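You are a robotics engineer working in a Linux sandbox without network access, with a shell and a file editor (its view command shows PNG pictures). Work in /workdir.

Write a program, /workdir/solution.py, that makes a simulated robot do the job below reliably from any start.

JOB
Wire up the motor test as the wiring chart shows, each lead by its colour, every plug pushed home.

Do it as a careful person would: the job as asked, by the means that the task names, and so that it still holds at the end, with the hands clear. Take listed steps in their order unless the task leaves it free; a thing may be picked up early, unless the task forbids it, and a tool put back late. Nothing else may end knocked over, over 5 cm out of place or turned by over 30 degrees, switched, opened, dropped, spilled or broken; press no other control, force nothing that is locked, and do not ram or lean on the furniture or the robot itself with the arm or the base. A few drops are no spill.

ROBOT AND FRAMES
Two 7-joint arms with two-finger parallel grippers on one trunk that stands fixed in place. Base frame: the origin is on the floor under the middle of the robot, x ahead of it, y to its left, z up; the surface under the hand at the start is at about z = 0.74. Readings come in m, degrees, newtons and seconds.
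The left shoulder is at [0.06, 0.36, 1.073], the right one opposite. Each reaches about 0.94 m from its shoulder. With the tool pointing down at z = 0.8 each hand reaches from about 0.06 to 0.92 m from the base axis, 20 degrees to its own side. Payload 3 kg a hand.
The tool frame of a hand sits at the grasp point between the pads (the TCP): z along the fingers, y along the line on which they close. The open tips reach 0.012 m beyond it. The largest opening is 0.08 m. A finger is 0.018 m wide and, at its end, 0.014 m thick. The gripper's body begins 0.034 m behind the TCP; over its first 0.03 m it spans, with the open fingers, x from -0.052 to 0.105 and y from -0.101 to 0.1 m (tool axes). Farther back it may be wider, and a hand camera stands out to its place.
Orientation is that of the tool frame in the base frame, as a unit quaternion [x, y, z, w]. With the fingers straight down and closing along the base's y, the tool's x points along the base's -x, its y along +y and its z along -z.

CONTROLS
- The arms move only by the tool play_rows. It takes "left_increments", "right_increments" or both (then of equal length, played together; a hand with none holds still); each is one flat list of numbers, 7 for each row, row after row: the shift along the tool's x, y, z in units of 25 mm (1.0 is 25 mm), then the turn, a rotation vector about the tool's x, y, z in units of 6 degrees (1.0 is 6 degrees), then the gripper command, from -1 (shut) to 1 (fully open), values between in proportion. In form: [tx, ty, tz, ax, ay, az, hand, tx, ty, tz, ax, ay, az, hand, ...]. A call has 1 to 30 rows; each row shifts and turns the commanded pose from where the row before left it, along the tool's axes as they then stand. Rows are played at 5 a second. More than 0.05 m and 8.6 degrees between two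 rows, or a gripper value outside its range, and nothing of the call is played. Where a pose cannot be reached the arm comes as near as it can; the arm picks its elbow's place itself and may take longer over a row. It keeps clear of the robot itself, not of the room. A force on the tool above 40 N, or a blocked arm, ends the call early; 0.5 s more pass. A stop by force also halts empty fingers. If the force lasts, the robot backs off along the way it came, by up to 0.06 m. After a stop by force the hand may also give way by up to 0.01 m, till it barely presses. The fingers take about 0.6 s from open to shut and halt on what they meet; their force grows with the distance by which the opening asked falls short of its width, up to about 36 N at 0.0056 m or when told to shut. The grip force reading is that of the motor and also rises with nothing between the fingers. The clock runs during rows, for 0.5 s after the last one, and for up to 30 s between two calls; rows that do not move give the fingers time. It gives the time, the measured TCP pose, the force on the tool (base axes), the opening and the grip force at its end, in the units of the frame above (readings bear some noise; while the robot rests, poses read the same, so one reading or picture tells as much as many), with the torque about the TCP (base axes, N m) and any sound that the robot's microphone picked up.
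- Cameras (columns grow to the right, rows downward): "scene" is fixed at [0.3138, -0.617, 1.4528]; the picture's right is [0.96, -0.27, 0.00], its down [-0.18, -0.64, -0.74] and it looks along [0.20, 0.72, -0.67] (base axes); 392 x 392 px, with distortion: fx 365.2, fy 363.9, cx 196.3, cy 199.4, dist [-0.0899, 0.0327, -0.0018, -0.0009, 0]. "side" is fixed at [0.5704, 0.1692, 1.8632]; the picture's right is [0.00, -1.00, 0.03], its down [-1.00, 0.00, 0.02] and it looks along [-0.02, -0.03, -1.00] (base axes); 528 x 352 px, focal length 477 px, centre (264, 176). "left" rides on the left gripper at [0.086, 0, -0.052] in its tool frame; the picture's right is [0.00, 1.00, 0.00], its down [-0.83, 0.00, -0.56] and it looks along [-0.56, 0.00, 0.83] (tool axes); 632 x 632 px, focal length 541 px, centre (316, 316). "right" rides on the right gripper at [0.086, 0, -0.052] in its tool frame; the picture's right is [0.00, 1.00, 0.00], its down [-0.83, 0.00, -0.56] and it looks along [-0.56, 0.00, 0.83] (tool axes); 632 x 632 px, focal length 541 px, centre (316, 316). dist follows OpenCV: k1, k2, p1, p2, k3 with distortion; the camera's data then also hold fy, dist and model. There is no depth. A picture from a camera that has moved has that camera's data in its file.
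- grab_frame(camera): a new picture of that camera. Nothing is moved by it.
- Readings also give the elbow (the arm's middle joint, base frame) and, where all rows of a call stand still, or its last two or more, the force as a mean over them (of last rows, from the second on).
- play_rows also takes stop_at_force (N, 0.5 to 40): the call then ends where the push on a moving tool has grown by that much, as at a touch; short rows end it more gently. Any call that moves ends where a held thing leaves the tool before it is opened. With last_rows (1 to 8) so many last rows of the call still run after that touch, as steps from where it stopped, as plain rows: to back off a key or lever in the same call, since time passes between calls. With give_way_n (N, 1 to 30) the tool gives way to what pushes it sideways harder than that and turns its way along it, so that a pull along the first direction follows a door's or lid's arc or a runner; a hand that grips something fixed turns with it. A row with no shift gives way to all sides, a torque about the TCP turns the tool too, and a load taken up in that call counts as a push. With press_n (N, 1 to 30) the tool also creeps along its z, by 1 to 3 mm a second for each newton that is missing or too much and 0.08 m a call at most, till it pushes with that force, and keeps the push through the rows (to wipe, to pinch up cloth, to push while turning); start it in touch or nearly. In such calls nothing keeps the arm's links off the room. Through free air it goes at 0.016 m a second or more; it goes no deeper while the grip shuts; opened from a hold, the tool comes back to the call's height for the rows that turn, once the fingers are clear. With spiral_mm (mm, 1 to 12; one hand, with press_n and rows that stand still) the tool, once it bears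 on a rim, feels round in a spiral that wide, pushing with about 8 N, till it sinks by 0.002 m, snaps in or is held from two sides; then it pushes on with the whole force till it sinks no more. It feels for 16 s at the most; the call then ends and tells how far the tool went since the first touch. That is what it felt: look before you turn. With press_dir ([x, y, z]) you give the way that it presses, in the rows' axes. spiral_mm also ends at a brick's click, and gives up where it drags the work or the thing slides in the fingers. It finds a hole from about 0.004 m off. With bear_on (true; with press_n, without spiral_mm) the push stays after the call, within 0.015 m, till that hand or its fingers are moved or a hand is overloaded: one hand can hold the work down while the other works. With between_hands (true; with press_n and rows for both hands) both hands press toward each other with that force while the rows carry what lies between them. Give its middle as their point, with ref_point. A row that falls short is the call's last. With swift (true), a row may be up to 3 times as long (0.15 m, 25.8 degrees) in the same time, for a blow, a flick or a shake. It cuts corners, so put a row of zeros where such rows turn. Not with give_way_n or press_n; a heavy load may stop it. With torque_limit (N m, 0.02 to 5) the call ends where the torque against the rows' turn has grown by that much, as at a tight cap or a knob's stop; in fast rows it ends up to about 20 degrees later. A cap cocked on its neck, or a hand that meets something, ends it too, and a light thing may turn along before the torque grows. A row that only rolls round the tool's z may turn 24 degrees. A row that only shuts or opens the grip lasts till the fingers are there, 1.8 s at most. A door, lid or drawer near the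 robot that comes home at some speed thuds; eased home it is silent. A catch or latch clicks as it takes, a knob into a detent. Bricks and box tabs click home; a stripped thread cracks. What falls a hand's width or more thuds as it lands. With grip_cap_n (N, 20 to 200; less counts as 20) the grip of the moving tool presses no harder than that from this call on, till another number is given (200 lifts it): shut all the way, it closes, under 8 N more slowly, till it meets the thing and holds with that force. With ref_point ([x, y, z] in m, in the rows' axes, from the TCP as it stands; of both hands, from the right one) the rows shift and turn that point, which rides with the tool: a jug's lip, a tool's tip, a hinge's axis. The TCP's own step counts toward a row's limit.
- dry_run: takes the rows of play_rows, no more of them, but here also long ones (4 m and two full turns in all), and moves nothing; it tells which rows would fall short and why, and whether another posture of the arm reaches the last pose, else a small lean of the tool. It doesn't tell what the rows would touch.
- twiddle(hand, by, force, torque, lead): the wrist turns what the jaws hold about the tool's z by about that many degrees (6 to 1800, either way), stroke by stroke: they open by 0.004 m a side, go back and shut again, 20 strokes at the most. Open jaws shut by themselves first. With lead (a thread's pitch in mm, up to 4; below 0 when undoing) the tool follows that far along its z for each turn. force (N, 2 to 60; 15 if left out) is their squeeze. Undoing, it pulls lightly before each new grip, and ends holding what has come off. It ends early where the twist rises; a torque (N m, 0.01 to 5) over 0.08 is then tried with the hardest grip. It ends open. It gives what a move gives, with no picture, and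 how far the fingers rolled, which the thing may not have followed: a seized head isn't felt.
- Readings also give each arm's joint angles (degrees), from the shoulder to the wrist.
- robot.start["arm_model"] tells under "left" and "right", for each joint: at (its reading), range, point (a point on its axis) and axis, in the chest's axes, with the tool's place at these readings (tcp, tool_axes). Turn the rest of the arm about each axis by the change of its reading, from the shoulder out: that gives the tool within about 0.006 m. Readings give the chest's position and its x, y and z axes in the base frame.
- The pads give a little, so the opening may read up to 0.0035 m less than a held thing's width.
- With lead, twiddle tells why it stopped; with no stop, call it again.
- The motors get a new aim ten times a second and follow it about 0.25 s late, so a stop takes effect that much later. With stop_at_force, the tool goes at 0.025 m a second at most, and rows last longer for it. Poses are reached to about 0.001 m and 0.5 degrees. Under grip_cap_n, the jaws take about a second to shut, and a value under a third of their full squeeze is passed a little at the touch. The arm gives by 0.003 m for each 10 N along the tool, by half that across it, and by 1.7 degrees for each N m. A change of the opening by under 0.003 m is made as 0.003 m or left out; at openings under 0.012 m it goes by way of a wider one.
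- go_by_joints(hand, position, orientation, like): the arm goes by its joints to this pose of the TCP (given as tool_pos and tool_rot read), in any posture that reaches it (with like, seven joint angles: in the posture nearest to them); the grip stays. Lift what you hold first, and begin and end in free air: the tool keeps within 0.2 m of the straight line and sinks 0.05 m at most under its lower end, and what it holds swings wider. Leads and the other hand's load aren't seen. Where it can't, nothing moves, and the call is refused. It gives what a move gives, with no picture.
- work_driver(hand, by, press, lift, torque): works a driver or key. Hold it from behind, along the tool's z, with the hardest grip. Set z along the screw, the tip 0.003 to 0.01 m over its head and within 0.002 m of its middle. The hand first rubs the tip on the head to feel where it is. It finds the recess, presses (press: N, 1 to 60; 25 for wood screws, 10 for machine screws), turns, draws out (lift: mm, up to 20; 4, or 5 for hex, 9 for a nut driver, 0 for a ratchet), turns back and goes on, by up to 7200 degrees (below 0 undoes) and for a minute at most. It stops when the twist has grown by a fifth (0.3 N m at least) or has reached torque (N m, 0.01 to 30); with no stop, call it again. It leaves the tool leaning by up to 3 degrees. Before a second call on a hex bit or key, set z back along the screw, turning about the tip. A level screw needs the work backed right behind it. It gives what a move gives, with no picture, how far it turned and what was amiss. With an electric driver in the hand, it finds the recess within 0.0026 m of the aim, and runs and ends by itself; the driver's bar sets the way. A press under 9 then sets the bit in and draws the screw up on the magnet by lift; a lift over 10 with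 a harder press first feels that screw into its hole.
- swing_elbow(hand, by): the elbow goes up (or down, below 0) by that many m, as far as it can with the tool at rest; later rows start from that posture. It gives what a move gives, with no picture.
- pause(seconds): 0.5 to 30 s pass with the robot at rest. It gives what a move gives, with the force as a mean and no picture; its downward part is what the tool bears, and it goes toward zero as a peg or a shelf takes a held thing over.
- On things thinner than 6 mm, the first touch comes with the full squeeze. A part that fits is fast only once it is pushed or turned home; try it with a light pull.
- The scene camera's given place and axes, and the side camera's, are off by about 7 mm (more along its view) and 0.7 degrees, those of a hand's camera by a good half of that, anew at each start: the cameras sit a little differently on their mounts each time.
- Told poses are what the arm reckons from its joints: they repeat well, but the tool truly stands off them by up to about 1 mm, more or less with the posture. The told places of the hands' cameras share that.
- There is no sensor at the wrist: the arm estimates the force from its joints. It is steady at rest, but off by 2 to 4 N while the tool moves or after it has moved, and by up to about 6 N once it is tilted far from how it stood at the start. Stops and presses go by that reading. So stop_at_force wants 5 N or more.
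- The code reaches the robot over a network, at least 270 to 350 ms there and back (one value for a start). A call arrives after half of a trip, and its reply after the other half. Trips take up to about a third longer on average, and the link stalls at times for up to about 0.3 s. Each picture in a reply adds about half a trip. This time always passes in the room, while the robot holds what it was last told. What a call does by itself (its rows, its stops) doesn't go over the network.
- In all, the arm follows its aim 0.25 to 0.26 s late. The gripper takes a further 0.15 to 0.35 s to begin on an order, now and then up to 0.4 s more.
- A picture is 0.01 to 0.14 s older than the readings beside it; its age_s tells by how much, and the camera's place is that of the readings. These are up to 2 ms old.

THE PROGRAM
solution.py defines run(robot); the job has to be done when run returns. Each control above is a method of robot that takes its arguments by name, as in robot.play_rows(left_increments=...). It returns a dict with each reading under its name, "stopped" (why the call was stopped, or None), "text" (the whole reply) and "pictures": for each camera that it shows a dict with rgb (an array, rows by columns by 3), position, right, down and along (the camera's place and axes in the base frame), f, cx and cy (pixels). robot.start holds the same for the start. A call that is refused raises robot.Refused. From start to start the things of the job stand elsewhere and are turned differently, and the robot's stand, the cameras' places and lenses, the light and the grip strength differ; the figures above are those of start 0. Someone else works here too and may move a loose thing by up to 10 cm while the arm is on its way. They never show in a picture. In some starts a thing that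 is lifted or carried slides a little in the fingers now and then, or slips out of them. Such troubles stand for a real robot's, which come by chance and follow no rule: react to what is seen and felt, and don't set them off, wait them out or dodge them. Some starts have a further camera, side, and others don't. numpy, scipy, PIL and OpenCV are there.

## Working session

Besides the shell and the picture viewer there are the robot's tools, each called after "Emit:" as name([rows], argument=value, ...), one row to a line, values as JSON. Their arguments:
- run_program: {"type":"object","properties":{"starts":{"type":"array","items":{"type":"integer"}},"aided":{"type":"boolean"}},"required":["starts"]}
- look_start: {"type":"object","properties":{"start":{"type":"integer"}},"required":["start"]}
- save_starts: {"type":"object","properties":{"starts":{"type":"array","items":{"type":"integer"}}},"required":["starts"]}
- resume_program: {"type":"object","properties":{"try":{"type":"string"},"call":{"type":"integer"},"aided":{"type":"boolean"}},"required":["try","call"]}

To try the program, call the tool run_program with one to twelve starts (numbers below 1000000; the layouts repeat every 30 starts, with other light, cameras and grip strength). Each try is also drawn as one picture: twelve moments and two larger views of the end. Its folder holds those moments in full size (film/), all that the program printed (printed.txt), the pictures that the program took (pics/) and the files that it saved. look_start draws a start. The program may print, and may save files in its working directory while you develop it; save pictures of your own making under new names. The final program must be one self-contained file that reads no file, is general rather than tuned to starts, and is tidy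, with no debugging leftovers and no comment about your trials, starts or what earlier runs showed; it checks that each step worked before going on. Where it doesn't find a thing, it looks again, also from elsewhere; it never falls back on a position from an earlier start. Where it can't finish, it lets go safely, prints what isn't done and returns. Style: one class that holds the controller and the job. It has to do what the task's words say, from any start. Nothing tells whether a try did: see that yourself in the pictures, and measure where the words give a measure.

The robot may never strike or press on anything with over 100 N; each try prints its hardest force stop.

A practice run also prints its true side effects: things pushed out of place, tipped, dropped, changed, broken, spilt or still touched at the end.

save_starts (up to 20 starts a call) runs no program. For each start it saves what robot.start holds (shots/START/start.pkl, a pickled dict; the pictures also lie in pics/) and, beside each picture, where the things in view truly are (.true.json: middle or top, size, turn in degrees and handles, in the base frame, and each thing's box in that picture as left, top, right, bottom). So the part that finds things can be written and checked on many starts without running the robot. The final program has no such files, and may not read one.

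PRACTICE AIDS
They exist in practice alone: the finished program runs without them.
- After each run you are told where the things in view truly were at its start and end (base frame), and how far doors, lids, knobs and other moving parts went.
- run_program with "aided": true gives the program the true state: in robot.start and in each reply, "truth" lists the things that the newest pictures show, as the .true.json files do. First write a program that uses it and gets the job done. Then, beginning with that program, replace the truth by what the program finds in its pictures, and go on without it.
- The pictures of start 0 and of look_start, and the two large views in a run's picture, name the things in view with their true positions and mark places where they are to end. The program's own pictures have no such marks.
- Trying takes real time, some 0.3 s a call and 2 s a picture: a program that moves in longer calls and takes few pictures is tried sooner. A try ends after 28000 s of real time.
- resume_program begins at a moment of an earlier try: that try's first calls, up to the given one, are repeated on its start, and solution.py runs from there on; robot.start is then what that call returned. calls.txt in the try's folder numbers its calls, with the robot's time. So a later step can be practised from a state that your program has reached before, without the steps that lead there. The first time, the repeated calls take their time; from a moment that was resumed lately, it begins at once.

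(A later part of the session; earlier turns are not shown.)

```bash
cd /workdir && wc -l src/*.py && cat src/d_job.py | sed -n 1,420p
```

```text
   172 src/a_head.py
   199 src/b_motion.py
   518 src/c_vision.py
   903 src/d_job.py
    45 src/z_dev.py
  1837 total
    # ------------------------------------------------------------------ survey

    def photograph(self, targets):
        """Sends hands to viewpoints and takes a picture with each."""
        if any(self.twists(hand, target) for hand, target in targets.items()):
            self.clear_hands()
        self.move({hand: self.aloft(hand, target) for hand, target in targets.items()})
        return [self.snapshot(hand) for hand in targets]

    def survey(self):
        """Looks over the table and notes where the boxes, the leads and the loose plugs are."""
        shots, self.overview = [], []
        for x, ys, tilt in ((0.62, (0.47, -0.36), 22), (0.68, (0.24, -0.1), 22), (0.53, (0.2, -0.14), 3),
                            (0.41, (0.4, -0.12), 22)):
            shots += self.photograph({hand: self.viewpoint(np.array([x, y, LYING]), 0.5, tilt=tilt)
                                      for hand, y in zip(SIDE, ys)})
        if not self.cameras:
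            self.cameras = {hand: self.calibrate([s for s in shots if s.hand == hand]) for hand in SIDE}
        self.overview = [self.develop(shot) for shot in shots]
        further = [(0.6, 0.17), (0.74, 0.3), (0.55, 0.33)]
        while not self.find_boxes(self.overview):
            if not further:
                raise Setback("the boxes were not found")
            x, y = further.pop(0)
            self.overview += map(self.develop, self.photograph(
                {hand: self.viewpoint(np.array([x, y - 0.34 * (hand == "right"), LYING]), 0.46, tilt=12)
                 for hand in SIDE}))
        self.map_table()
        if not self.chart:
            self.consult_chart()
        self.snags = {colour: self.find_snag(colour) for colour in LEADS if self.anchor(colour) is None}
        self.surveyed = True

    def consult_chart(self):
        foot = np.mean([self.socket(name) for name in BACK_ROW], 0) + [0.2, 0, 0.07]
        for hand, shift, distance in (("left", 0, 0.52), ("right", 0, 0.52), ("left", 0.06, 0.46),
                                      ("right", -0.06, 0.58)):
            self.visit(hand, self.viewpoint(foot + [0, shift, 0], distance, -12 * SIDE[hand], -12))
            self.chart = self.read_chart(self.look(hand), foot)
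            note(self.chart)  #D
            if self.chart:
                return
        raise Setback("the wiring chart could not be read")

    def occupied(self, plane):
        """The places of a level grid where all views that show them show something broad that is not wood."""
        seen, bare = np.zeros((2, *plane.shape[:2]), bool)
        for view in self.overview:
            where = pixels(view, plane)
            shown, tones = sample(view.free * self.off_solids(view), where) > 0.99, sample(view.tones, where)
            wooden = (np.linalg.norm(tones[..., :2] - WOOD, axis=2) < 0.045) & (tones[..., 2] > -0.5)
            cores = cv2.blur((shown & ~wooden).astype("f4"), (11, 11)) > 0.78
            seen |= shown
            bare |= shown & (cv2.dilate(cores.astype("u1"), np.ones((11, 11))) == 0)
        return seen & ~bare

    def map_table(self):
        """Notes where there is clutter or no table, what may be in a palm's way, and where each lead lies."""
        floor = lattice(np.arange(0.12, 0.92, 0.002), np.arange(-0.62, 0.72, 0.002), TABLE)
        low, *high = (self.occupied(floor + UP * height) for height in (0, 0.05, 0.07))
        tall = np.any(high, 0)
        self.clutter, self.tall = (floor[::3, ::3][mask[::3, ::3]] for mask in (low | tall, tall))
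        dyed = np.zeros((len(LEADS), *low.shape), bool)
        for view in self.overview:
            where, shown = pixels(view, floor), view.free * self.off_solids(view)
            dyed |= [sample(self.share(view, colour) * shown, where) > 0.3 for colour in LEADS]
        self.cables = {colour: floor[mask & ~low] for colour, mask in zip(LEADS, dyed)}

    def find_snag(self, colour):
        """If a lead may run under boxes: their names, their side, and a place there from which to lift it."""
        for plug in self.sight_plugs(self.overview, colour, 0.3):
            cable, places = self.cables[colour], {}
            cable = cable[within((cable - plug.front) @ turned(bearing(plug.axis)), (-0.29, 0, -0.13, 0.13))]
            side = np.sign(plug.front[1] - np.mean([box.place[1] for box in self.boxes.values()]))
            for name, box in self.boxes.items():
                x0, x1, _, y1 = BOXES[name]["body"]
                local = (cable - box.place) @ turned(box.yaw) * [1, side, 1]
                if within(local, (x0 - 0.014, x1 + 0.014, 0, y1 + 0.014)).sum() > 3:
                    places[name] = self.on_box(box, (x0 + x1) / 2, side * (y1 + 0.06))
            if places:
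                return Thing(boxes=set(places), side=side, place=max(places.values(), key=lambda p: p[0]))
        return None

    def under_stand(self, colour):
        """Whether the stand may be on this lead, and is still bare, so that a hand can raise it."""
        return not self.home and bool(self.snags.get(colour)) and "stand" in self.snags[colour].boxes

    # ------------------------------------------------------------------ room for the hands

    def solids(self):
        """The boxes and the seated plugs as (origin, yaw, area, top)."""
        for name, box in self.boxes.items():
            for top, area in [(BOXES[name]["top"], BOXES[name]["body"])] + BOXES[name]["humps"]:
                yield box.place, box.yaw, area, top
        for name in self.home:
            place = self.socket(name)
            yield place, 0, (-0.007, 0.007, -0.007, 0.007), place[2] + 0.042

    def gap(self, points):
        """Distance from each point to the nearest solid, sideways or down."""
        least = np.full(points.shape[:-1], 1.0)
        for origin, yaw, (x0, x1, y0, y1), top in self.solids():
            x, y, _ = np.moveaxis((points - origin) @ turned(yaw), -1, 0)
            beside = np.hypot(np.maximum(np.maximum(x0 - x, x - x1), 0), np.maximum(np.maximum(y0 - y, y - y1), 0))
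            least = np.minimum(least, np.where(beside > 0, np.maximum(beside, points[..., 2] - top),
                                               points[..., 2] - top))
        return least

    @staticmethod
    def hand_points(place, attitude, opening):
        """Points on the underside of a hand: fingers first, then palm, bracket and camera."""
        fingers = [(x, side * (opening / 2 + y), z) for x in (-0.009, 0.009) for side in (-1, 1)
                   for y, z in ((0, 0.012), (0.013, 0.011), (0.018, -0.008), (0.026, -0.025))]
        palm = [(x, y, z) for y in np.linspace(-0.1, 0.1, 21)
                for x, z in ((-0.012, -0.034), (0.012, -0.034), (-0.024, -0.05), (0.024, -0.05))]
        rest = [(x, y, z) for y in (-0.016, 0, 0.016) for x, z in (
            (-0.052, -0.046), (-0.03, -0.046), (0.09, -0.048), (0.072, -0.06), (0.106, -0.072))]
        return place + np.array(fingers + palm + rest) @ tool_axes(attitude).T

    @staticmethod
    def nearest(points, others):
        """Distance from each point to the nearest of the others, as seen from above."""
        return cKDTree(others[:, :2]).query(points[..., :2])[0] if len(others) else np.ones(points.shape[:-1])

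    def stretch(self, hand, name):
        return span(self.socket(name), self.shoulder(hand))

    def serves(self, hand, name):
        """Whether a hand reaches a socket upright, or is as near to it as the other one and can lean."""
        return self.stretch(hand, name) < max(REACH, self.stretch(OTHER[hand], name) + 0.015)

    def slants(self, hand, name):
        """The best and the greatest slant of a plug for this socket; below zero, the hand leans and reaches farther."""
        most = np.clip(np.degrees((REACH + 0.005 - self.stretch(hand, name)) / WRIST), -14, 18)
        return min(most - 8, 0), most

    def plugging_yaw(self, hand, name, anchor):
        """The yaw in which a hand has room at a socket and lets the cable fall clear of the others.

        The cable leaves by the hand's back, which should face the robot and the lead's other end.
        """
        low, high = self.yaw_range(hand, self.socket(name))

        def cost(yaw):
            home = self.over(hand, self.socket(name), -PIN, yaw)
            room = self.gap(self.hand_points(home.place, home.attitude, 0.024)[16:]).min()
            wrist = home.place - WRIST * tool_axes(home.attitude)[:, 2]
            away = abs(wrap(yaw - bearing(anchor - home.place)))
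            return (1e4 * (max(0.008 - room, 0) + max(span(wrist, self.shoulder(hand)) - REACH - 0.005, 0))
                    + 0.06 * abs(SIDE[hand] * yaw - 60) + 0.3 * abs(wrap(yaw - 180))
                    + 0.4 * span(anchor, home.place) * away + 0.5 * max(away - 110, 0))

        return min(SIDE[hand] * np.arange(max(low + 15, -200), high - 5, 5), key=cost)

    @staticmethod
    def turning_place(hand, wish):
        """The place nearest to the wish in which both wrists can do their part in turning a plug."""
        x = np.clip(wish[0], 0.44, 0.55)
        return np.array([x, SIDE[hand] * np.clip(SIDE[hand] * wish[1], 0.4 - 0.62 * x, 0.28), TURNING_HEIGHT])

    def free_spot(self, hand, colour, anchor, sockets):
        """Open table within the cable's reach of the anchor, from where a hand can serve a socket.

        A plug that lands there may be dragged some way toward the anchor, and needs room there too.
        """
        spots = lattice(np.arange(0.3, 0.8, 0.02), np.arange(-0.42, 0.48, 0.02), LYING).reshape(-1, 3)
        lying = [points for other, points in self.cables.items() if other != colour]
        room = np.minimum(self.gap(spots * [1, 1, 0]), self.nearest(spots, self.clutter) + 0.005)
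        apart = self.nearest(spots, np.concatenate(lying + [np.zeros((0, 3))]))
        ways = unit((anchor - spots) * [1, 1, 0])
        dragged = spots + 0.07 * ways
        palms = dragged[:, None] + np.cross(ways, UP)[:, None] * np.linspace(-0.1, 0.1, 11)[:, None] + UP * 0.046
        cramped = np.maximum(0.05 - self.gap(dragged * [1, 1, 0]), 0) + 0.02 * (self.gap(palms).min(1) < 0)
        takers = [h for h in SIDE if any(self.serves(h, name) for name in sockets)]

        def strain(taker, spot):
            low, high = self.yaw_range(taker, spot)
            yaw = SIDE[taker] * self.wrist_yaw(taker, bearing(anchor - spot))
            return (150 * max(span(spot, self.shoulder(taker)) - 0.7, 0) + 0.2 * max(low + 25 - yaw, yaw + 25 - high, 0)
                    + 100 * max(-0.2 - SIDE[taker] * spot[1], 0))

        def cost(k):
            spot, length = spots[k], span(spots[k], anchor)
            turning = self.turning_place(hand, spot + 0.17 * ways[k])
            return (100 * max(0.11 - room[k], 0) + 200 * max(0.07 - room[k], 0) + 60 * max(0.06 - apart[k], 0)
                    + 100 * cramped[k] + 200 * max(length - 0.32, 0) + 5 * abs(length - 0.24)
                    + 50 * max(0.32 - spot[0], 0) + 200 * max(span(spot, turning) - 0.23, 0)
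                    + min(25, *(strain(taker, spot) for taker in takers))
                    + sum(4 for used in self.used_spots[colour] if span(used, spot) < 0.05)
                    + 200 * max(abs(span(spot, self.shoulder(hand)) - 0.49) - 0.15, 0))

        best = min(range(len(spots)), key=cost)
        note("spot", spots[best], "cost %.1f room %.3f apart %.3f anchor %.3f cramped %.3f" % (cost(best), room[best], apart[best], span(spots[best], anchor), cramped[best]))  #D
        return spots[best]

    # ------------------------------------------------------------------ picking up

    def open_sockets(self, colour):
        return [name for name in self.chart[colour] if name not in self.home]

    def anchor(self, colour):
        """Where the other end of a lead is: in its socket, or where it was laid."""
        seated = [name for name in self.chart[colour] if name in self.home]
        return self.socket(seated[0]) if seated else self.laid.get(colour)

    def sight_plugs(self, views, colour, least=0.4, grounds=(TABLE,)):
        """The loose plugs of a colour that the views show at least so clearly, each once."""
        plugs = [plug for view, ground in product(views, grounds) for plug in self.plugs_in(view, colour, ground)]
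        kept = []
        for plug in sorted(plugs, key=lambda p: -p.score):
            if (plug.score > least and any(self.reaches(hand, plug.front) for hand in SIDE)
                    and all(span(self.middle(plug), self.middle(other)) > 0.02 for other in kept)):
                kept.append(plug)
        return kept[:len(self.open_sockets(colour))]

    @staticmethod
    def middle(plug):
        return plug.front - plug.axis * BARREL / 2

    def hindrances(self, plug):
        """Gives a function that rates what lies on or beside a lead where the pads take it, and where they land."""
        view = plug.view
        others = np.max([self.share(view, colour) for colour in LEADS if colour != plug.colour], 0)
        anything = np.maximum(others, self.share(view, plug.colour))
        bulk = cv2.blur(anything, (round(0.009 * view.focal / np.linalg.norm(view.place - plug.front)),) * 2)

        def seen(image, middle, angle, xs, ys):
            spots = lattice(np.arange(*xs, 0.002), np.arange(*ys, 0.002)) @ turned(angle).T
            return sample(image, pixels(view, middle + np.array([spots, -spots])))

        def rate(middle, angle, run_up, skew, opening):
            across = seen(others, middle + UP * 0.004, angle, (-0.01, 0.011), (-0.004, 0.005)).mean()
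            beside = seen(anything, middle, angle, (-0.01, 0.011), (0.009, opening / 2 + 0.015)).mean((1, 2)).max()
            length = 0.014 + 0.006 * (run_up > 0)
            under = seen(bulk, middle + (run_up + 0.014 - length) * heading(angle), angle + skew,
                         (-length, length), (opening / 2, opening / 2 + 0.019)).max()
            return 150 * max(across - 0.03, 0) + 3 * beside + 40 * max(under - 0.75, 0)

        return rate

    def barrel_grasps(self, plug, hindrance):
        """Ways to lift a plug. One that is not direct only serves to lay it elsewhere."""
        sockets, snag, angle = self.open_sockets(plug.colour), self.snags.get(plug.colour), bearing(plug.axis)
        stretches = {hand: min(self.stretch(hand, name) for name in sockets) for hand in SIDE}
        for slide, run_up, toll, skews in ((0, 0, 0, 4), (-0.004, 0, 0.8, 4), (0, 0.04, 3, 2), (0, 0.06, 4, 2),
                                           (0, -0.045, 8, 2)):
            for skew in 12 * np.arange(-skews, skews + 1):
                middle, opening = self.middle(plug) + plug.axis * slide, 0.02 + 0.0003 * abs(skew) + 4e-6 * skew ** 2
                basic = (toll + hindrance(middle, angle, run_up, skew, opening)
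                         + abs(skew) / 12 * (1 + 2 * bool(run_up)) + (skew / 30) ** 2)
                for hand, flip, roll in product(SIDE, (0, 180), (0, -3, 3, -6, 6)):
                    attitude = np.array([self.wrist_yaw(hand, angle + 180 + flip + skew), roll, 0])
                    direct = not (flip or snag) and any(self.serves(hand, name) for name in sockets)
                    cost = (basic + abs(roll) / 4 + 7 * (not direct) + 2 * bool(flip)
                            + 10 * bool(snag and snag.side != SIDE[hand])
                            + 100 * direct * max(stretches[hand] - max(0.73, min(stretches.values())), 0))
                    place = middle - tool_axes(attitude)[:, 2] * BITE
                    yield Thing(kind="lift", hand=hand, landing=place + run_up * plug.axis, place=place,
                                attitude=attitude, opening=opening, direct=direct, cost=cost)

    def prospects(self, plug, places):
        """What it costs to move a plug along the table to each of these places."""
        middle, anchor = self.middle(plug), self.anchor(plug.colour)
        barred = self.gap(np.linspace(middle, places, 6)[1:]).min(0) < 0
        taut = 0 if anchor is None else np.maximum(self.nearest(places, anchor[None]) - 0.36, 0)
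        lacks = (np.maximum(0.08 - self.gap(places * [1, 1, 0]), 0)
                 + np.maximum(0.09 - self.nearest(places, self.clutter), 0)
                 + np.maximum(0.06 - self.nearest(places, middle[None]), 0))
        return MOVING_COST + 30 * bool(self.snags.get(plug.colour)) + 200 * (barred + lacks + 2 * taut)

    def tows(self, plug, hindrance):
        """Ways to pinch the cable behind a plug and draw the plug out by it."""
        middle = self.middle(plug)
        shifts = np.array([length * heading(angle) for length in (0.05, 0.08, 0.12) for angle in range(0, 360, 15)])
        for tail, point, angle in self.follow_cable(plug):
            landing = np.append(point[:2], plug.ground + 0.0125)
            ways = (landing + shifts - middle) * [1, 1, 0]
            pulls = np.maximum(np.linalg.norm(ways, axis=1, keepdims=True) - tail, 0)
            costs = self.prospects(plug, middle + pulls * unit(ways)) + 20 * np.linalg.norm(shifts, axis=1)
            for skew in range(-45, 46, 15):
                opening = 0.02 + 0.0003 * abs(skew)
                toll = 40 * abs(tail - 0.05) + abs(skew) / 10 + hindrance(point, angle, 0, skew, opening)
                for k, hand, flip in product(np.argsort(costs)[:9:4], SIDE, (0, 180)):
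                    yield Thing(kind="tow", hand=hand, landing=landing, place=landing + shifts[k] + UP * 0.012,
                                attitude=np.array([self.wrist_yaw(hand, angle + flip + skew), 0, 0]),
                                opening=opening, cost=costs[k] + toll)

    def shoves(self, plug, hindrance):
        """Ways to push a plug along a box, or away from it, with the fingers shut."""
        middle = self.middle(plug)
        toll = 2 + hindrance(middle, bearing(plug.axis), 0, 0, 0.02) / 4
        box = min(self.boxes.values(), key=lambda box: span(self.on_box(box, 0.03, 0), middle))
        for angle, length in product(box.yaw + np.arange(0, 360, 15), (0.03, 0.06, 0.09)):
            way, across = heading(angle), heading(angle + 90)
            lead = 0.022 + 0.024 * abs(way @ plug.axis)
            cost = self.prospects(plug, middle[None] + way * (length + lead - 0.008))[0] + toll + 20 * length
            for aside, tilt, flip, hand in product((0, -0.005, 0.005, -0.01, 0.01), (0, -20, 20), (-90, 90), SIDE):
                attitude = np.array([self.wrist_yaw(hand, angle + flip), 0, tilt])
                point = middle + aside * across - tool_axes(attitude)[:, 2] * (BITE + 0.0015)
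                yield Thing(kind="shove", hand=hand, landing=point - lead * way, place=point + length * way,
                            attitude=attitude, opening=0.0, cost=cost + 400 * abs(aside) + abs(tilt) / 20)

    def easiest(self, plug):
        """The easiest way to lift a plug, or else to move it, if a hand has room for any."""
        hindrance = self.hindrances(plug)
        best = self.cheapest(plug, self.barrel_grasps(plug, hindrance), None)
        if best is None or best.cost > MOVING_COST:
            best = self.cheapest(plug, [*self.tows(plug, hindrance), *self.shoves(plug, hindrance)], best)
        return best

    def cheapest(self, plug, ways, best):
        """Adds to each way the cost of reach, room and earlier misses; gives the best."""
        low, tall = (points[np.abs(self.nearest(points, self.middle(plug)[None]) - 0.17) < width]
                     for points, width in ((self.clutter, 0.15), (self.tall, 0.135)))
        for way in sorted(ways, key=lambda way: way.cost):
            hand, travel, way.plug = way.hand, span(way.landing, way.place), plug
            places = np.linspace(way.landing, way.place, 1 + int(np.ceil(travel / 0.035)))
            way.cost += (5 * (1 - plug.score) + 2 * span(way.place, self.shoulder(hand))
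                         + 100 * max(-0.25 - SIDE[hand] * way.place[1], 0))
            if (best and way.cost > best.cost) or not all(self.reaches(hand, p, way.attitude[0]) for p in places):
                continue
            points = places[:, None] + self.hand_points(np.zeros(3), way.attitude, way.opening)
            gaps = self.gap(points)
            room = min(gaps[:, :16].min() - 0.001, gaps[:, 16:].min())
            if room < -0.001:
                continue
            near = np.clip(1.2 - self.nearest(points, tall).min(0) / 0.016, 0, 1)
            brush = sum(part.max() for part in np.array_split(near, 6))
            way.cost += (1500 * max(0.004 - room, 0) + brush * (30 if travel else 10)
                         + 5 * (self.nearest(points[:, :16], low).min() < 0.004))
            for miss in self.misses:
                turned_alike = np.abs(miss.attitude - way.attitude).max() < 10
                alike = (span(miss.landing, way.landing) < 0.012) * (1 + turned_alike)
                way.cost += (1 + 5 * alike) * (span(miss.place, way.place) < 0.012)
            best = way if best is None or way.cost < best.cost else best
        return best

    def remember_miss(self, grasp):
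        self.misses.append(Thing(landing=grasp.landing, place=grasp.place, attitude=grasp.attitude))

    def best_grasp(self, plugs):
        """The easiest grasp; of a lead that runs under a box, the outer plug is preferred."""
        snag = plugs and self.snags.get(plugs[0].colour)
        outer = max(plugs, key=lambda plug: snag.side * self.middle(plug)[1]) if snag else None
        return min(filter(None, map(self.easiest, plugs)), default=None,
                   key=lambda way: way.cost - 12 * (way.plug is outer))

    def search(self, colour):
        """Looks over the table, first where the lead is expected, till a plug can be taken."""
        expected = self.laid.get(colour)
        spots = [(0.45, 0.22), (0.45, -0.12), (0.66, 0.42), (0.66, -0.32), (0.7, 0.05), (0.4, 0.5), (0.4, -0.4)]
        if expected is not None:
            spots = [expected[:2] + [0.04, 0]] + sorted(spots, key=lambda spot: span(spot, expected))
        views, sockets = [], self.open_sockets(colour)
        for spot in spots:
            hand = min(SIDE, key=lambda h: (SIDE[h] * spot[1] < -0.2, min(self.stretch(h, name) for name in sockets)))
            self.visit(hand, self.viewpoint(np.array([*spot, LYING]), 0.4, tilt=15))
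            views.append(self.look(hand))
            plugs = self.sight_plugs(views, colour)
            grasp = self.best_grasp(plugs)
            if grasp and (grasp.cost < 11 or len(plugs) == len(sockets)):
                return grasp
        grasp = grasp or self.best_grasp(self.sight_plugs(views, colour, 0.25, GROUNDS))
        if grasp is None:
            raise Setback(f"no {colour} plug could be found and taken")
        return grasp

    def approach(self, colour):
        """Brings a hand over a loose plug of this colour and gives the grasp, as seen from there."""
        seen = self.sight_plugs(self.overview, colour) if colour in self.cables else []
        grasp, lost, view = self.best_grasp(seen) or self.search(colour), None, None
        for attempt in range(5):
            hand, aim = grasp.hand, grasp
            below = aim.place if aim.kind == "lift" else aim.landing
            hover = goal(below + UP * 0.1, (aim.attitude[0], 0, 0), aim.opening)
            if not self.visit(hand, hover):
                self.remember_miss(aim)
                raise Setback(f"the hand did not get over the {colour} plug")
            if aim.kind != "lift" or (attempt > 1 and aim.plug.view is view):
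                return aim
            view = self.look(hand)
            grasp = self.best_grasp(self.sight_plugs([view], colour) or [
                plug for plug in self.plugs_in(view, colour, aim.plug.ground)
                if span(self.middle(plug), self.middle(aim.plug)) < 0.012])
            if grasp is None and lost and span(lost.place, aim.place) < 0.012:
                return aim
            if grasp is None:
                self.remember_miss(aim)
                grasp, lost = self.search(colour), aim
            elif (grasp.hand == hand and grasp.kind == "lift" and span(grasp.place, hover.place) < 0.05
                  and abs(grasp.attitude[0] - hover.attitude[0]) < 50):
                return grasp
        raise Setback(f"the {colour} plug did not stay in sight")

    def creep(self, hand, target):
        """Moves gently to a goal; tells whether nothing was in the way."""
        for _ in range(2):
            self.move({hand: [goal(target.place, target.attitude, step=0.005)]}, stop_at_force=10)
            if np.linalg.norm(self.place(hand) - target.place) < 0.0025:
                return True
        return False

    def take(self, grasp):
        """Comes down, goes along the table if the grasp asks for it, and tells whether it then holds a barrel.

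        A run-up to a plug shoves aside what lies close to it.
        """
        hand, height = grasp.hand, 0.07 if self.nearest(grasp.landing, self.tall) < 0.14 else 0.035
        self.must_move({hand: [goal(grasp.landing + UP * height, grasp.attitude, grasp.opening)]})
        if not self.creep(hand, goal(grasp.landing, grasp.attitude)):
            return False
        if grasp.kind == "tow":
            self.set_fingers(hand, 0.0015)
            self.move({hand: [goal(grasp.landing + UP * 0.012, grasp.attitude, step=0.006)]})
        arrived = span(grasp.landing, grasp.place) == 0 or self.creep(hand, grasp)
        if grasp.kind == "lift" and arrived and 0.008 < self.set_fingers(hand, 0) < 0.0128:
            return True
        self.set_fingers(hand, max(grasp.opening, self.width(hand) + 0.012))
        return False
```

```bash
cd /workdir && cat src/d_job.py | sed -n 420,900p
```

```text
    def pick(self, colour):
        """Lifts a loose plug of this colour off the table and gives the grasp."""
        grasp = self.approach(colour)
        hand = grasp.hand
        note("grasp", colour, hand, grasp.place, grasp.attitude.round(), grasp.kind.upper().replace("LIFT", "RUNUP") * (span(grasp.landing, grasp.place) > 0), grasp.landing, "cost %.1f score %.2f" % (grasp.cost, grasp.plug.score), self.middle(grasp.plug), round(bearing(grasp.plug.axis)), "TRUE", true_plugs(colour))  #D
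        self.cables.pop(colour, None)
        if not self.take(grasp):
            self.remember_miss(grasp)
            raise Setback(f"the {colour} plug could not be lifted where it lay")
        axes, way = self.axes(hand), np.sign(grasp.plug.axis @ self.axes(hand)[:, 0])
        middle = (self.middle(grasp.plug) - self.place(hand)) @ axes * [1, 0, 1]
        self.held[hand] = Thing(colour=colour, axis=np.array([way, 0, 0]), front=middle + [way * BARREL / 2, 0, 0])
        self.carry(hand, [goal(grasp.place + UP * 0.05, grasp.attitude, step=0.015)])
        if self.snags.get(colour):
            self.draw_out(hand, self.snags[colour])
        else:
            self.lift(hand)
        return grasp

    def hanging(self, hand, point, height, inset):
        """The goal in which a lead's other plug hangs this high, as near over a point as the arm allows."""
        shoulder, z = self.shoulder(hand), TABLE + HANG + height
        reach = np.clip(span(point, shoulder) - inset, 0.28, 0.66 - 0.9 * max(z - 1.24, 0))
        place = shoulder + reach * heading(bearing(point - shoulder))
        return goal([*place[:2], z], (20 * SIDE[hand], 0, 0), step=0.035)

    def lift(self, hand):
        """Lifts a plug: with a slack cable if the other one is seated, else till the lead hangs free."""
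        colour, spot = self.held[hand].colour, self.place(hand)
        loose = len(self.open_sockets(colour)) == 2
        if not loose:
            way = self.anchor(colour) - spot
            spot = spot + unit(way) * max(span(way, (0, 0)) - 0.24, 0)
        self.carry(hand, [goal([*spot[:2], 0.97], (self.attitude(hand)[0], 0, 0), step=0.02)])
        self.untwist(hand)
        if loose:
            self.carry(hand, [self.hanging(hand, spot, 0, 0), self.hanging(hand, spot, 0.11, 0.05)])

    def draw_out(self, hand, snag):
        """Takes a plug round to the side of the box that its cable runs under, and lifts it there.

        Pulled level, the cable would drag the box by a foot. From the side a low box only rocks till
        the cable has slipped past; the stand could tip over, so the other hand holds it up.
        """
        helper, attitude = OTHER[hand], (self.attitude(hand)[0], 0, 0)
        path = [self.place(hand)] + [point for point in np.linspace(self.place(hand), snag.place, 8)
                                     if self.reaches(hand, point, attitude[0])]
        height = next(z for z in np.arange(0.85, 1, 0.01) if all(
            self.gap(self.hand_points([*point[:2], z], attitude, 0.012)).min() > 0.012 for point in path))
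        note("outward", snag.boxes, len(path), path[-1], height)  #D
        self.surveyed = False
        self.carry(hand, [goal([*point[:2], height], attitude, step=0.02) for point in (path[0], path[-1])])
        if not self.under_stand(self.held[hand].colour) or snag.side != SIDE[hand]:
            return self.lift(hand)
        rest = self.raise_stand(helper, snag.side)
        try:
            self.lift(hand)
        finally:
            if rest and self.width(helper) > 0.03:
                self.move({helper: [rest]})
            self.set_fingers(helper, 0.07)
            self.send(helper, self.parking(helper))

    def raise_stand(self, hand, side):
        """Takes the motor beside its saddle and raises that end of the stand; gives the goal that lowers it."""
        stand = self.boxes["stand"]
        attitude = (stand.yaw + 90 * side, 0, -25)
        for along, height in ((0.024, 0.031), (0.028, 0.033), (0.021, 0.034)):
            grip = self.on_box(stand, 0.005, 0.006 + along * side) + UP * height
            above = goal(grip + UP * 0.045, attitude, 0.07)
            if not (self.send(hand, above) and self.creep(hand, goal(grip, attitude))):
                break
            if (0.036 < self.set_fingers(hand, 0) < 0.046
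                    and self.move({hand: [goal(grip + UP * 0.022, attitude, step=0.006)]})):
                return goal(grip - UP * 0.002, attitude, step=0.006)
            self.set_fingers(hand, 0.07)
        return None

    def carry(self, hand, goals, others=None):
        """Moves a held plug and makes sure that it came along."""
        arrived = self.move({hand: goals, **(others or {})})
        if self.width(hand) < 0.007:
            raise Setback(f"the {self.held.pop(hand).colour} plug slipped out of the fingers")
        if not arrived:
            raise Setback("an arm did not get where it was sent")

    def lay_out(self, hand, socket, later):
        """Lands the free plug of a hanging lead on open table near the first socket."""
        colour = self.held[hand].colour
        spot = self.laid[colour] = self.free_spot(hand, colour, socket, later)
        if self.snags.pop(colour, None):
            self.sight_held(hand)
        inset = 0.05 * self.held[hand].axis[0]
        self.carry(hand, [self.hanging(hand, spot, 0.11, inset), self.hanging(hand, spot, 0.01, inset)])
        return self.turning_place(hand, spot + 0.17 * heading(bearing(socket - spot)))

    def put_down(self, hand):
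        """Lays the held plug on open table, its back toward the lead's other end, and lets it go."""
        held = self.held[hand]
        anchor = self.anchor(held.colour)
        anchor = self.place(hand) if anchor is None else anchor
        spot = self.free_spot(hand, held.colour, anchor, self.open_sockets(held.colour))
        low, high = self.yaw_range(hand, spot)
        yaw = self.wrist_yaw(hand, bearing(anchor - spot) + 180 * (held.axis[0] < -0.5))
        yaw = SIDE[hand] * np.clip(SIDE[hand] * yaw, low + 10, high - 10)
        depth = max(0.012, *(held.front[2] + held.axis[2] * length + radius
                             for length, radius in ((PIN, 0.002), (0, RADIUS), (-0.042, 0.004))))
        self.visit(hand, goal([*spot[:2], TABLE + depth + 0.04], (yaw, 0, 0)))
        self.creep(hand, goal([*spot[:2], TABLE + depth + 0.002], (yaw, 0, 0)))
        del self.held[hand]
        self.laid[held.colour] = spot
        self.used_spots[held.colour].append(spot)
        self.set_fingers(hand, 0.026)
        self.rise(hand, 0.87)

    # ------------------------------------------------------------------ turning a plug in the hand

    def held_plug(self, hand):
        held, axes = self.held[hand], self.axes(hand)
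        return Thing(colour=held.colour, front=self.place(hand) + axes @ held.front, axis=axes @ held.axis)

    def slant(self, hand):
        """The angle from the fingers to the held plug, counted toward the camera."""
        return bearing(self.held[hand].axis[::-2])

    def sits_well(self, hand, name):
        """Whether the held plug points as this socket needs it, and stands out as far as it should."""
        held, (best, most) = self.held[hand], self.slants(hand, name)
        return (best - 18 < self.slant(hand) < most and abs(held.front[2] - PROUD) < 0.007
                and abs(self.middle(held)[0]) < 0.006)

    @staticmethod
    def grip(slant):
        """Where, in the tool's axes, the face is of a barrel that is well held at this slant."""
        return (PROUD - BARREL / 2) * UP + BARREL / 2 * heading(slant)[[1, 2, 0]]

    def refit(self, view, plug, leeway):
        """Corrects the place of a plug that is between a hand's fingers, if its face shows clearly."""
        side = view.tool_axes[:, 1]
        fit = self.fit_plug(view, plug, np.column_stack([plug.axis, side, np.cross(plug.axis, side)]), leeway)
        best = fit if fit.face > 0.45 else plug  #D
        note("held", "score %.2f sides %.2f face %.2f" % (getattr(plug, "score", 0), fit.sides, fit.face), "front", ((best.front - view.tool) @ view.tool_axes * 1000).round(1), "slant %.1f" % np.degrees(np.arctan2(*(best.axis @ view.tool_axes)[::2])), "TRUE", [((np.array(c) - view.tool) @ view.tool_axes * 1000).round(1).tolist() + [y, t] for c, y, t in true_plugs(plug.colour) if span(c, view.tool) < 0.05 and abs(c[2] - view.tool[2]) < 0.04])  #D
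        return fit if fit.face > 0.45 else plug

    def sight_held(self, hand):
        """Looks how the held plug sits between the pads by now; gives the view."""
        view, plug = self.look(hand), self.held_plug(hand)
        found = self.find_held(view, plug, range(-100, 101, 5))
        self.note_held(hand, self.refit(view, found if found.score > 1.3 else plug, (1, 1, 1, 0.1, 0.3)))
        return view

    def note_held(self, hand, plug):
        axes = self.axes(hand)
        self.held[hand] = Thing(colour=plug.colour, front=(plug.front - self.place(hand)) @ axes,
                                axis=unit(plug.axis @ axes * [1, 0, 1]))

    def turn_plug(self, hand, where, new_slant):
        """Has the other hand hold the pin while this one takes the barrel at a new slant."""
        helper, yaw, clearance = OTHER[hand], 90 * SIDE[hand], 0.0046
        aim = 125 + min(new_slant, 0) / 2

        def pointing(plug):
            return bearing([-plug.axis[2], plug.axis[1] * -SIDE[hand]]) % 360

        def at_pin(plug, back):
            attitude = (yaw, 0, pointing(plug) - 200)
            return goal(plug.front + plug.axis * clearance - tool_axes(attitude)[:, 2] * (0.012 + back), attitude,
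                        0.026, 0.045 if back else 0.02)

        wanted = Thing(front=where, axis=tool_axes((yaw, 0, aim))[:, 2])
        for _ in range(4):
            slant = self.slant(hand)
            if not -40 < slant < 108:
                raise Setback(f"the {self.held[hand].colour} plug lay the wrong way in the fingers")
            attitude = (yaw, 0, np.clip(aim - slant, 25, 132))
            self.carry(hand, [goal(where - tool_axes(attitude) @ self.held[hand].front, attitude, step=0.03)],
                       {helper: [at_pin(wanted, 0.2)]})
            self.sight_held(hand)
            plug = self.held_plug(hand)
            if abs(self.slant(hand) - slant) < 10:
                self.must_move({helper: [at_pin(plug, 0.03), at_pin(plug, 0)]})
                width = self.set_fingers(helper, 0)
                if 0.0012 < width < 0.0045:
                    break
                clearance += 0.0013 if width > 0.0045 else -0.001
                self.set_fingers(helper, 0.026)
                self.move({helper: [at_pin(plug, 0.12)]})
        else:
            raise Setback(f"the pin of the {plug.colour} plug was missed")
        try:
            self.set_fingers(hand, 0.03)
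            attitude, grip = (yaw, 0, pointing(plug) - new_slant), self.grip(new_slant)
            self.must_move({hand: [goal(plug.front - tool_axes(attitude) @ grip, attitude)]})
            plug = self.refit(self.look(hand), plug, (2, 1.5, 1.5, 0.2, 2))
            self.note_held(hand, plug)
            if np.abs(self.held[hand].front - grip).max() > 0.0015:
                self.must_move({hand: [goal(plug.front - tool_axes(attitude) @ grip, attitude)]})
                self.note_held(hand, plug)
        finally:
            width = self.set_fingers(hand, 0)
            self.set_fingers(helper, 0.026)
            self.move({helper: [at_pin(plug, 0.06)]})
        if not 0.009 < width < 0.0128:
            raise Setback(f"the {plug.colour} plug was not taken over")
        self.carry(hand, [goal(self.place(hand), (yaw / 2, 0, 0))], {helper: [self.parking(helper)]})

    # ------------------------------------------------------------------ plugging in

    def tip_in_hand(self, hand):
        """The tip of the held pin in the tool's axes; pictures show it too far along the line of sight."""
        held = self.held[hand]
        return held.front + held.axis * PIN + self.tip_error[hand] * np.array([0.7, 0, -1])

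    def tip(self, hand):
        return self.place(hand) + self.axes(hand) @ self.tip_in_hand(hand)

    def over(self, hand, hole, height, yaw, step=0.045):
        """The goal in which the held plug stands upright with its tip this high over the hole."""
        attitude = (yaw, 0, -self.slant(hand))
        return goal(hole + UP * height - tool_axes(attitude) @ self.tip_in_hand(hand), attitude, step=step)

    def sight_socket(self, hand, name, yaw, lift):
        """Looks at a socket from above, or from beside where it glares; gives its hole and the view."""
        hole = self.socket(name)
        for shift in ((0, 0, 0), (0, 0.04, 0), (0, -0.04, 0), (0.04, 0, 0.02)):
            self.carry(hand, lift + [self.over(hand, hole + turned(yaw) @ shift, 0.065, yaw, 0.03)])
            view, lift = self.sight_held(hand), []
            found, clearness = self.find_ring(view, hole, 0.016)
            note("ring", ((found - hole) * 1000).round(1), "%.2f" % clearness)  #D
            if not self.sits_well(hand, name):
                raise Slid(f"the {self.held[hand].colour} plug slid in the fingers")
            if clearness > (0.07 if span(found, hole) < (0.006 if name in self.doubted else 0.0025) else 0.14):
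                self.boxes[name.split()[0]].place += found - hole
                self.surveyed = self.surveyed and span(found, hole) < 0.008
                return found, view
        self.doubted.add(name)
        self.surveyed = False
        raise Setback(f"the socket {name} was not where it had been")

    def swing_by_anchor(self, hand, target):
        """Goes to a goal, and takes up its yaw on the way, high over the held lead's other end.

        There the cable hangs straight down, so that it neither winds round the plug nor stays wound.
        """
        anchor, shoulder = self.anchor(self.held[hand].colour), self.shoulder(hand)
        place = shoulder + np.clip(span(anchor, shoulder), 0.36, 0.7) * heading(bearing(anchor - shoulder))
        place[2] = anchor[2] + np.sqrt(max(0.3 ** 2 - span(place, anchor) ** 2, 0.24 ** 2))
        low, high = self.yaw_range(hand, place)
        yaw = SIDE[hand] * np.clip(SIDE[hand] * target.attitude[0], low + 5, high - 5)
        self.swing_to(hand, goal(place, (yaw, 0, 0)))
        self.swing_to(hand, target)

    def line_up(self, hand, name, yaw):
        """Clears a socket of cables and brings the pin close over it; gives the place of its hole."""
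        high, lift = self.over(hand, self.socket(name), 0.97 - PROUD - PIN - self.socket(name)[2], yaw), []
        if len(self.open_sockets(self.held[hand].colour)) == 1:
            self.swing_by_anchor(hand, high)
        elif self.twists(hand, high):
            self.swing_to(hand, high)
        for length in (0.014, 0.02, 0.026, None):
            hole, view = self.sight_socket(hand, name, yaw, lift)
            way = self.cable_over(view, hole, self.laid)
            if length and way is not None:
                lift = self.sweep(hand, hole, yaw, way, length)
                continue
            self.carry(hand, [self.over(hand, hole, 0.04, yaw, 0.03), self.over(hand, hole, 0.014, yaw, 0.02)])
            view = self.sight_held(hand)
            if not (length and self.crosses_pin(view, self.held_plug(hand))):
                break
            note("UNHOOK")  #D
            self.carry(hand, [high])
            self.swing_by_anchor(hand, high)
            lift = []
        closer, clearness = self.find_ring(view, hole, 0.004)
        note("ring", ((closer - hole) * 1000).round(1), "%.2f" % clearness)  #D
        if not self.sits_well(hand, name):
            raise Slid(f"the {self.held[hand].colour} plug slid in the fingers")
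        return closer if clearness > 0.08 else hole

    def sweep(self, hand, hole, yaw, way, length):
        """Pushes a cable off a socket with the held plug's pin; gives the goals that lift it again."""
        def room(way):
            end = self.over(hand, hole + way * length, 0, yaw)
            return self.gap(self.hand_points(end.place, end.attitude, 0.012)).min()

        way = way if room(way) > min(0.002, room(-way)) else -way
        start, end = hole - way * 0.011, hole + way * length
        note("sweep", way, length, room(way))  #D
        self.carry(hand, [self.over(hand, start, 0.04, yaw, 0.03), self.over(hand, start, 0.012, yaw, 0.02)])
        self.move({hand: [self.over(hand, start, 0.0005, yaw, 0.004), self.over(hand, end, 0.0005, yaw, 0.004)]},
                  stop_at_force=8)
        return [self.over(hand, end - way * 0.003, 0.01, yaw, 0.005), self.over(hand, end, 0.04, yaw, 0.03)]

    def insert(self, hand, name):
        """Presses the held plug into a socket and lets go of it there."""
        colour = self.held[hand].colour
        yaw = self.plugging_yaw(hand, name, self.anchor(colour))
        note("insert", name, hand, "yaw", yaw)  #D
        hole = self.line_up(hand, name, yaw)
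        self.stuck.discard(name)
        for mouth in self.feel_for(hand, hole, yaw):
            snapped, stayed = self.press(hand, 26)
            if snapped and stayed:
                self.tip_error[hand] += 0.4 * np.clip(hole[2] - PIN - self.tip(hand)[2], -0.002, 0.002)
                break
            if snapped or self.tip(hand)[2] < mouth[2] - 0.0065:
                if not self.ease_home(hand, mouth, (yaw, 0, -self.slants(hand, name)[0]), snapped):
                    self.stuck.add(name)
                break
        else:
            raise Slid(f"the {colour} plug did not find the socket {name}")
        note("home", name, name not in self.stuck, ((self.tip(hand) - hole) @ tool_axes((yaw, 0, 0)) * 1000).round(1), "tip_error %.1f" % (1000 * self.tip_error[hand]))  #D
        self.home[name] = self.plugged[name] = colour
        del self.held[hand]
        self.set_fingers(hand, 0.024)
        self.move({hand: [goal(self.place(hand) + UP * 0.03, self.attitude(hand), step=0.015),
                          goal([*self.place(hand)[:2], 0.99], self.attitude(hand))]})

    def feel_for(self, hand, hole, yaw):
        """Pecks round a hole with the pin; yields the place of its mouth whenever the pin sinks in.

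        The picture tells the tip's place only along a slanting line of sight, so the height of a
        touch beside the hole also tells how far beside it was.
        """
        sight = self.axes(hand) @ (self.tip_in_hand(hand) - CAMERA_PLACE)
        slant = sight * [1, 1, 0] / -sight[2]
        ahead = unit(slant)
        aside = np.cross(UP, ahead)
        touches = []
        for forth, side in ((0, 0), (0, 0), (1.3, 0), (-1.3, 0), (0, 1.4), (0, -1.4), (2.6, 0), (-2.6, 0),
                            (1.3, 1.4), (-1.3, -1.4), (1.3, -1.4), (-1.3, 1.4)):
            late = min(touches, default=0)
            mouth = hole + (forth * ahead + side * aside) / 1000 + 0.7 * late * slant - UP * late
            for _ in range(2):
                self.carry(hand, [self.over(hand, mouth, 0.003, yaw, 0.005)])
                if span(self.tip(hand), mouth) < 0.0006:
                    break
            stroke = (mouth - UP * 0.0055 - self.tip(hand)) @ self.axes(hand)
            start = self.tip(hand)  #D
            depth = 0
            for stroke in (stroke, 0.003 * unit(stroke), 0.003 * unit(stroke)):
                ran = self.play({hand: [self.row(hand, stroke / 2)] * 2}, 1)
                before, depth = depth, mouth[2] - self.tip(hand)[2]
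                note("peck", (forth, side), "start", ((start - mouth) * 1000).round(1), "end", ((self.tip(hand) - mouth) * 1000).round(1), "depth %.1f" % ((depth + late) * 1000), "F", self.force(hand))  #D
                if not (ran and max(0.0018, before + 0.0005) < depth < 0.0047):
                    break
            if ran and depth >= 0.0047:
                yield mouth
            touches.append(min(depth + late, 0.002))
            self.play({hand: [self.row(hand, 0.013 * UP @ self.axes(hand))]})
            if min(touches) < -0.005:
                return

    def press(self, hand, push):
        """Pushes the held plug down and eases off; tells whether it snapped, and whether it stayed down.

        Under load the arm gives way outward, which would cock the plug, so the push leans inward.
        """
        outward = heading(bearing(self.place(hand) - self.shoulder(hand)))
        way = (unit(-UP - 0.22 * outward) @ self.axes(hand)).tolist()
        ran = self.play({hand: [self.row(hand)] * 8}, press_n=push, press_dir=way)
        snapped, deepest = "snap" in str(self.state.get("heard")), self.place(hand)[2]
        note("press", push, snapped, self.tip(hand), "F", self.force(hand), "w", self.width(hand))  #D
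        self.play({hand: [self.row(hand)] * 4}, press_n=4, press_dir=way)
        note("rise %.2f" % (1000 * (self.place(hand)[2] - deepest)), "SPRANG" * bool(self.place(hand)[2] >= deepest + 0.0003), self.state.get("heard"))  #D
        return snapped, not ran or self.place(hand)[2] < deepest + 0.0003

    def ease_home(self, hand, mouth, attitude, snapped):
        """Lets a plug that binds in its socket right itself, takes it anew and presses again."""
        for _ in range(3):
            standing = Thing(colour=self.held[hand].colour, axis=-UP,
                             front=np.append(mouth[:2], self.held_plug(hand).front[2]))
            self.set_fingers(hand, 0.018)
            standing = self.refit(self.look(hand), standing, (2, 1.5, 1, 2, 2))
            self.move({hand: [goal(standing.front - tool_axes(attitude) @ self.grip(-attitude[2]), attitude)]})
            if self.set_fingers(hand, 0) < 0.007:
                raise Setback(f"the {standing.colour} plug fell out of its socket")
            self.note_held(hand, standing)
            heard, stayed = self.press(hand, 30)
            snapped = snapped or heard
            if snapped and stayed:
                return True
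        return False

    # ------------------------------------------------------------------ the job

    def wire(self, colour):
        """Brings one loose plug of this colour into a socket, or to where it is easier to take."""
        sockets, grasp = self.open_sockets(colour), self.pick(colour)
        hand = grasp.hand
        name = min(sockets, key=lambda n: (not self.serves(hand, n), n in BACK_ROW, self.stretch(hand, n)))
        if len(sockets) == 2:
            where = self.lay_out(hand, self.socket(name), [n for n in sockets if n != name or not grasp.direct])
        else:
            where = self.turning_place(hand, self.anchor(colour) + [-0.15, -0.04 * SIDE[hand], 0])
        if not grasp.direct:
            return self.put_down(hand)
        for _ in range(3):
            if not self.sits_well(hand, name):
                self.turn_plug(hand, where, self.slants(hand, name)[0])
            try:
                return self.insert(hand, name)
            except Setback as setback:
                note("SLID", setback)  #D
                trouble = setback
            if hand not in self.held:
                raise trouble
            self.untwist(hand)
            if not isinstance(trouble, Slid):
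                break
        # Let go upright, a plug may stay hanging on a pad by its cable.
        self.surveyed = False
        self.turn_plug(hand, where, 90)
        raise trouble

    def recover(self):
        """Lays down what is held and lifts the hands."""
        for hand in SIDE:
            if hand in self.held and self.width(hand) < 0.007:
                del self.held[hand]
            if hand not in self.held:
                self.opening[hand] = max(self.opening[hand], 0.024)
            self.rise(hand, 0.95)
        for hand in list(self.held):
            self.put_down(hand)

    def next_lead(self, vain):
        """Chooses the next lead; a troublesome one waits.

        One that is under the stand is freed first. Then come the front sockets, as cables fall toward the robot.
        """
        leads = [colour for colour in LEADS if self.open_sockets(colour) and vain[colour] < 12]
        return min(leads, default=None, key=lambda colour: (
            vain[colour] // 6, len(self.open_sockets(colour)), not self.under_stand(colour),
            sum(name in BACK_ROW for name in self.chart[colour]), span(*map(self.socket, self.chart[colour]))))

    def check_seated(self):
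        """Looks which of the plugs that were put in still stand in their sockets; tells whether none is gone."""
        self.survey()
        note("seated", {name: round(max(self.stands_at(view, self.socket(name), c) for view in self.overview), 2) for name, c in self.plugged.items()})  #D
        before = set(self.home)
        self.home = {name: colour for name, colour in self.plugged.items()
                     if any(self.stands_at(view, self.socket(name), colour) > 0.75 for view in self.overview)}
        return before <= set(self.home)

    def work(self):
        """Wires lead after lead; after setbacks it takes a new look at the table."""
        vain, setbacks = dict.fromkeys([None, *LEADS], 0), 0
        while vain[None] < 5:
            colour, seated = None, len(self.home)
            try:
                self.recover()
                if not self.surveyed:
                    self.check_seated()
                colour = self.next_lead(vain)
                if setbacks >= DEV_SETBACKS or self.state["clock"] > 2300:  #D
                    self.check_seated()  #D
                    break  #D
                if colour:
                    note("=====", colour, self.open_sockets(colour))  #D
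                    self.wire(colour)
                elif self.check_seated():
                    break
            except TROUBLES as setback:
                print(f"Setback: {setback}.")
                note("SETBACK", setback, "" if isinstance(setback, Setback) else __import__("traceback").format_exc())  #D
                setbacks += 1
                self.surveyed = self.surveyed and setbacks % 3 > 0
            vain[colour] += len(self.home) <= seated
        self.finish()

    def finish(self):
        """Lets go, takes the hands clear and says how far the job got."""
        for step in (self.recover, self.clear_hands):
            try:
                step()
            except TROUBLES as setback:
                print(f"While clearing up: {setback}.")
        undone = ([f"no {colour} plug in {name}" for colour in self.chart for name in self.open_sockets(colour)]
                  + [f"the plug in {name} may not be home" for name in self.home if name in self.stuck])
```

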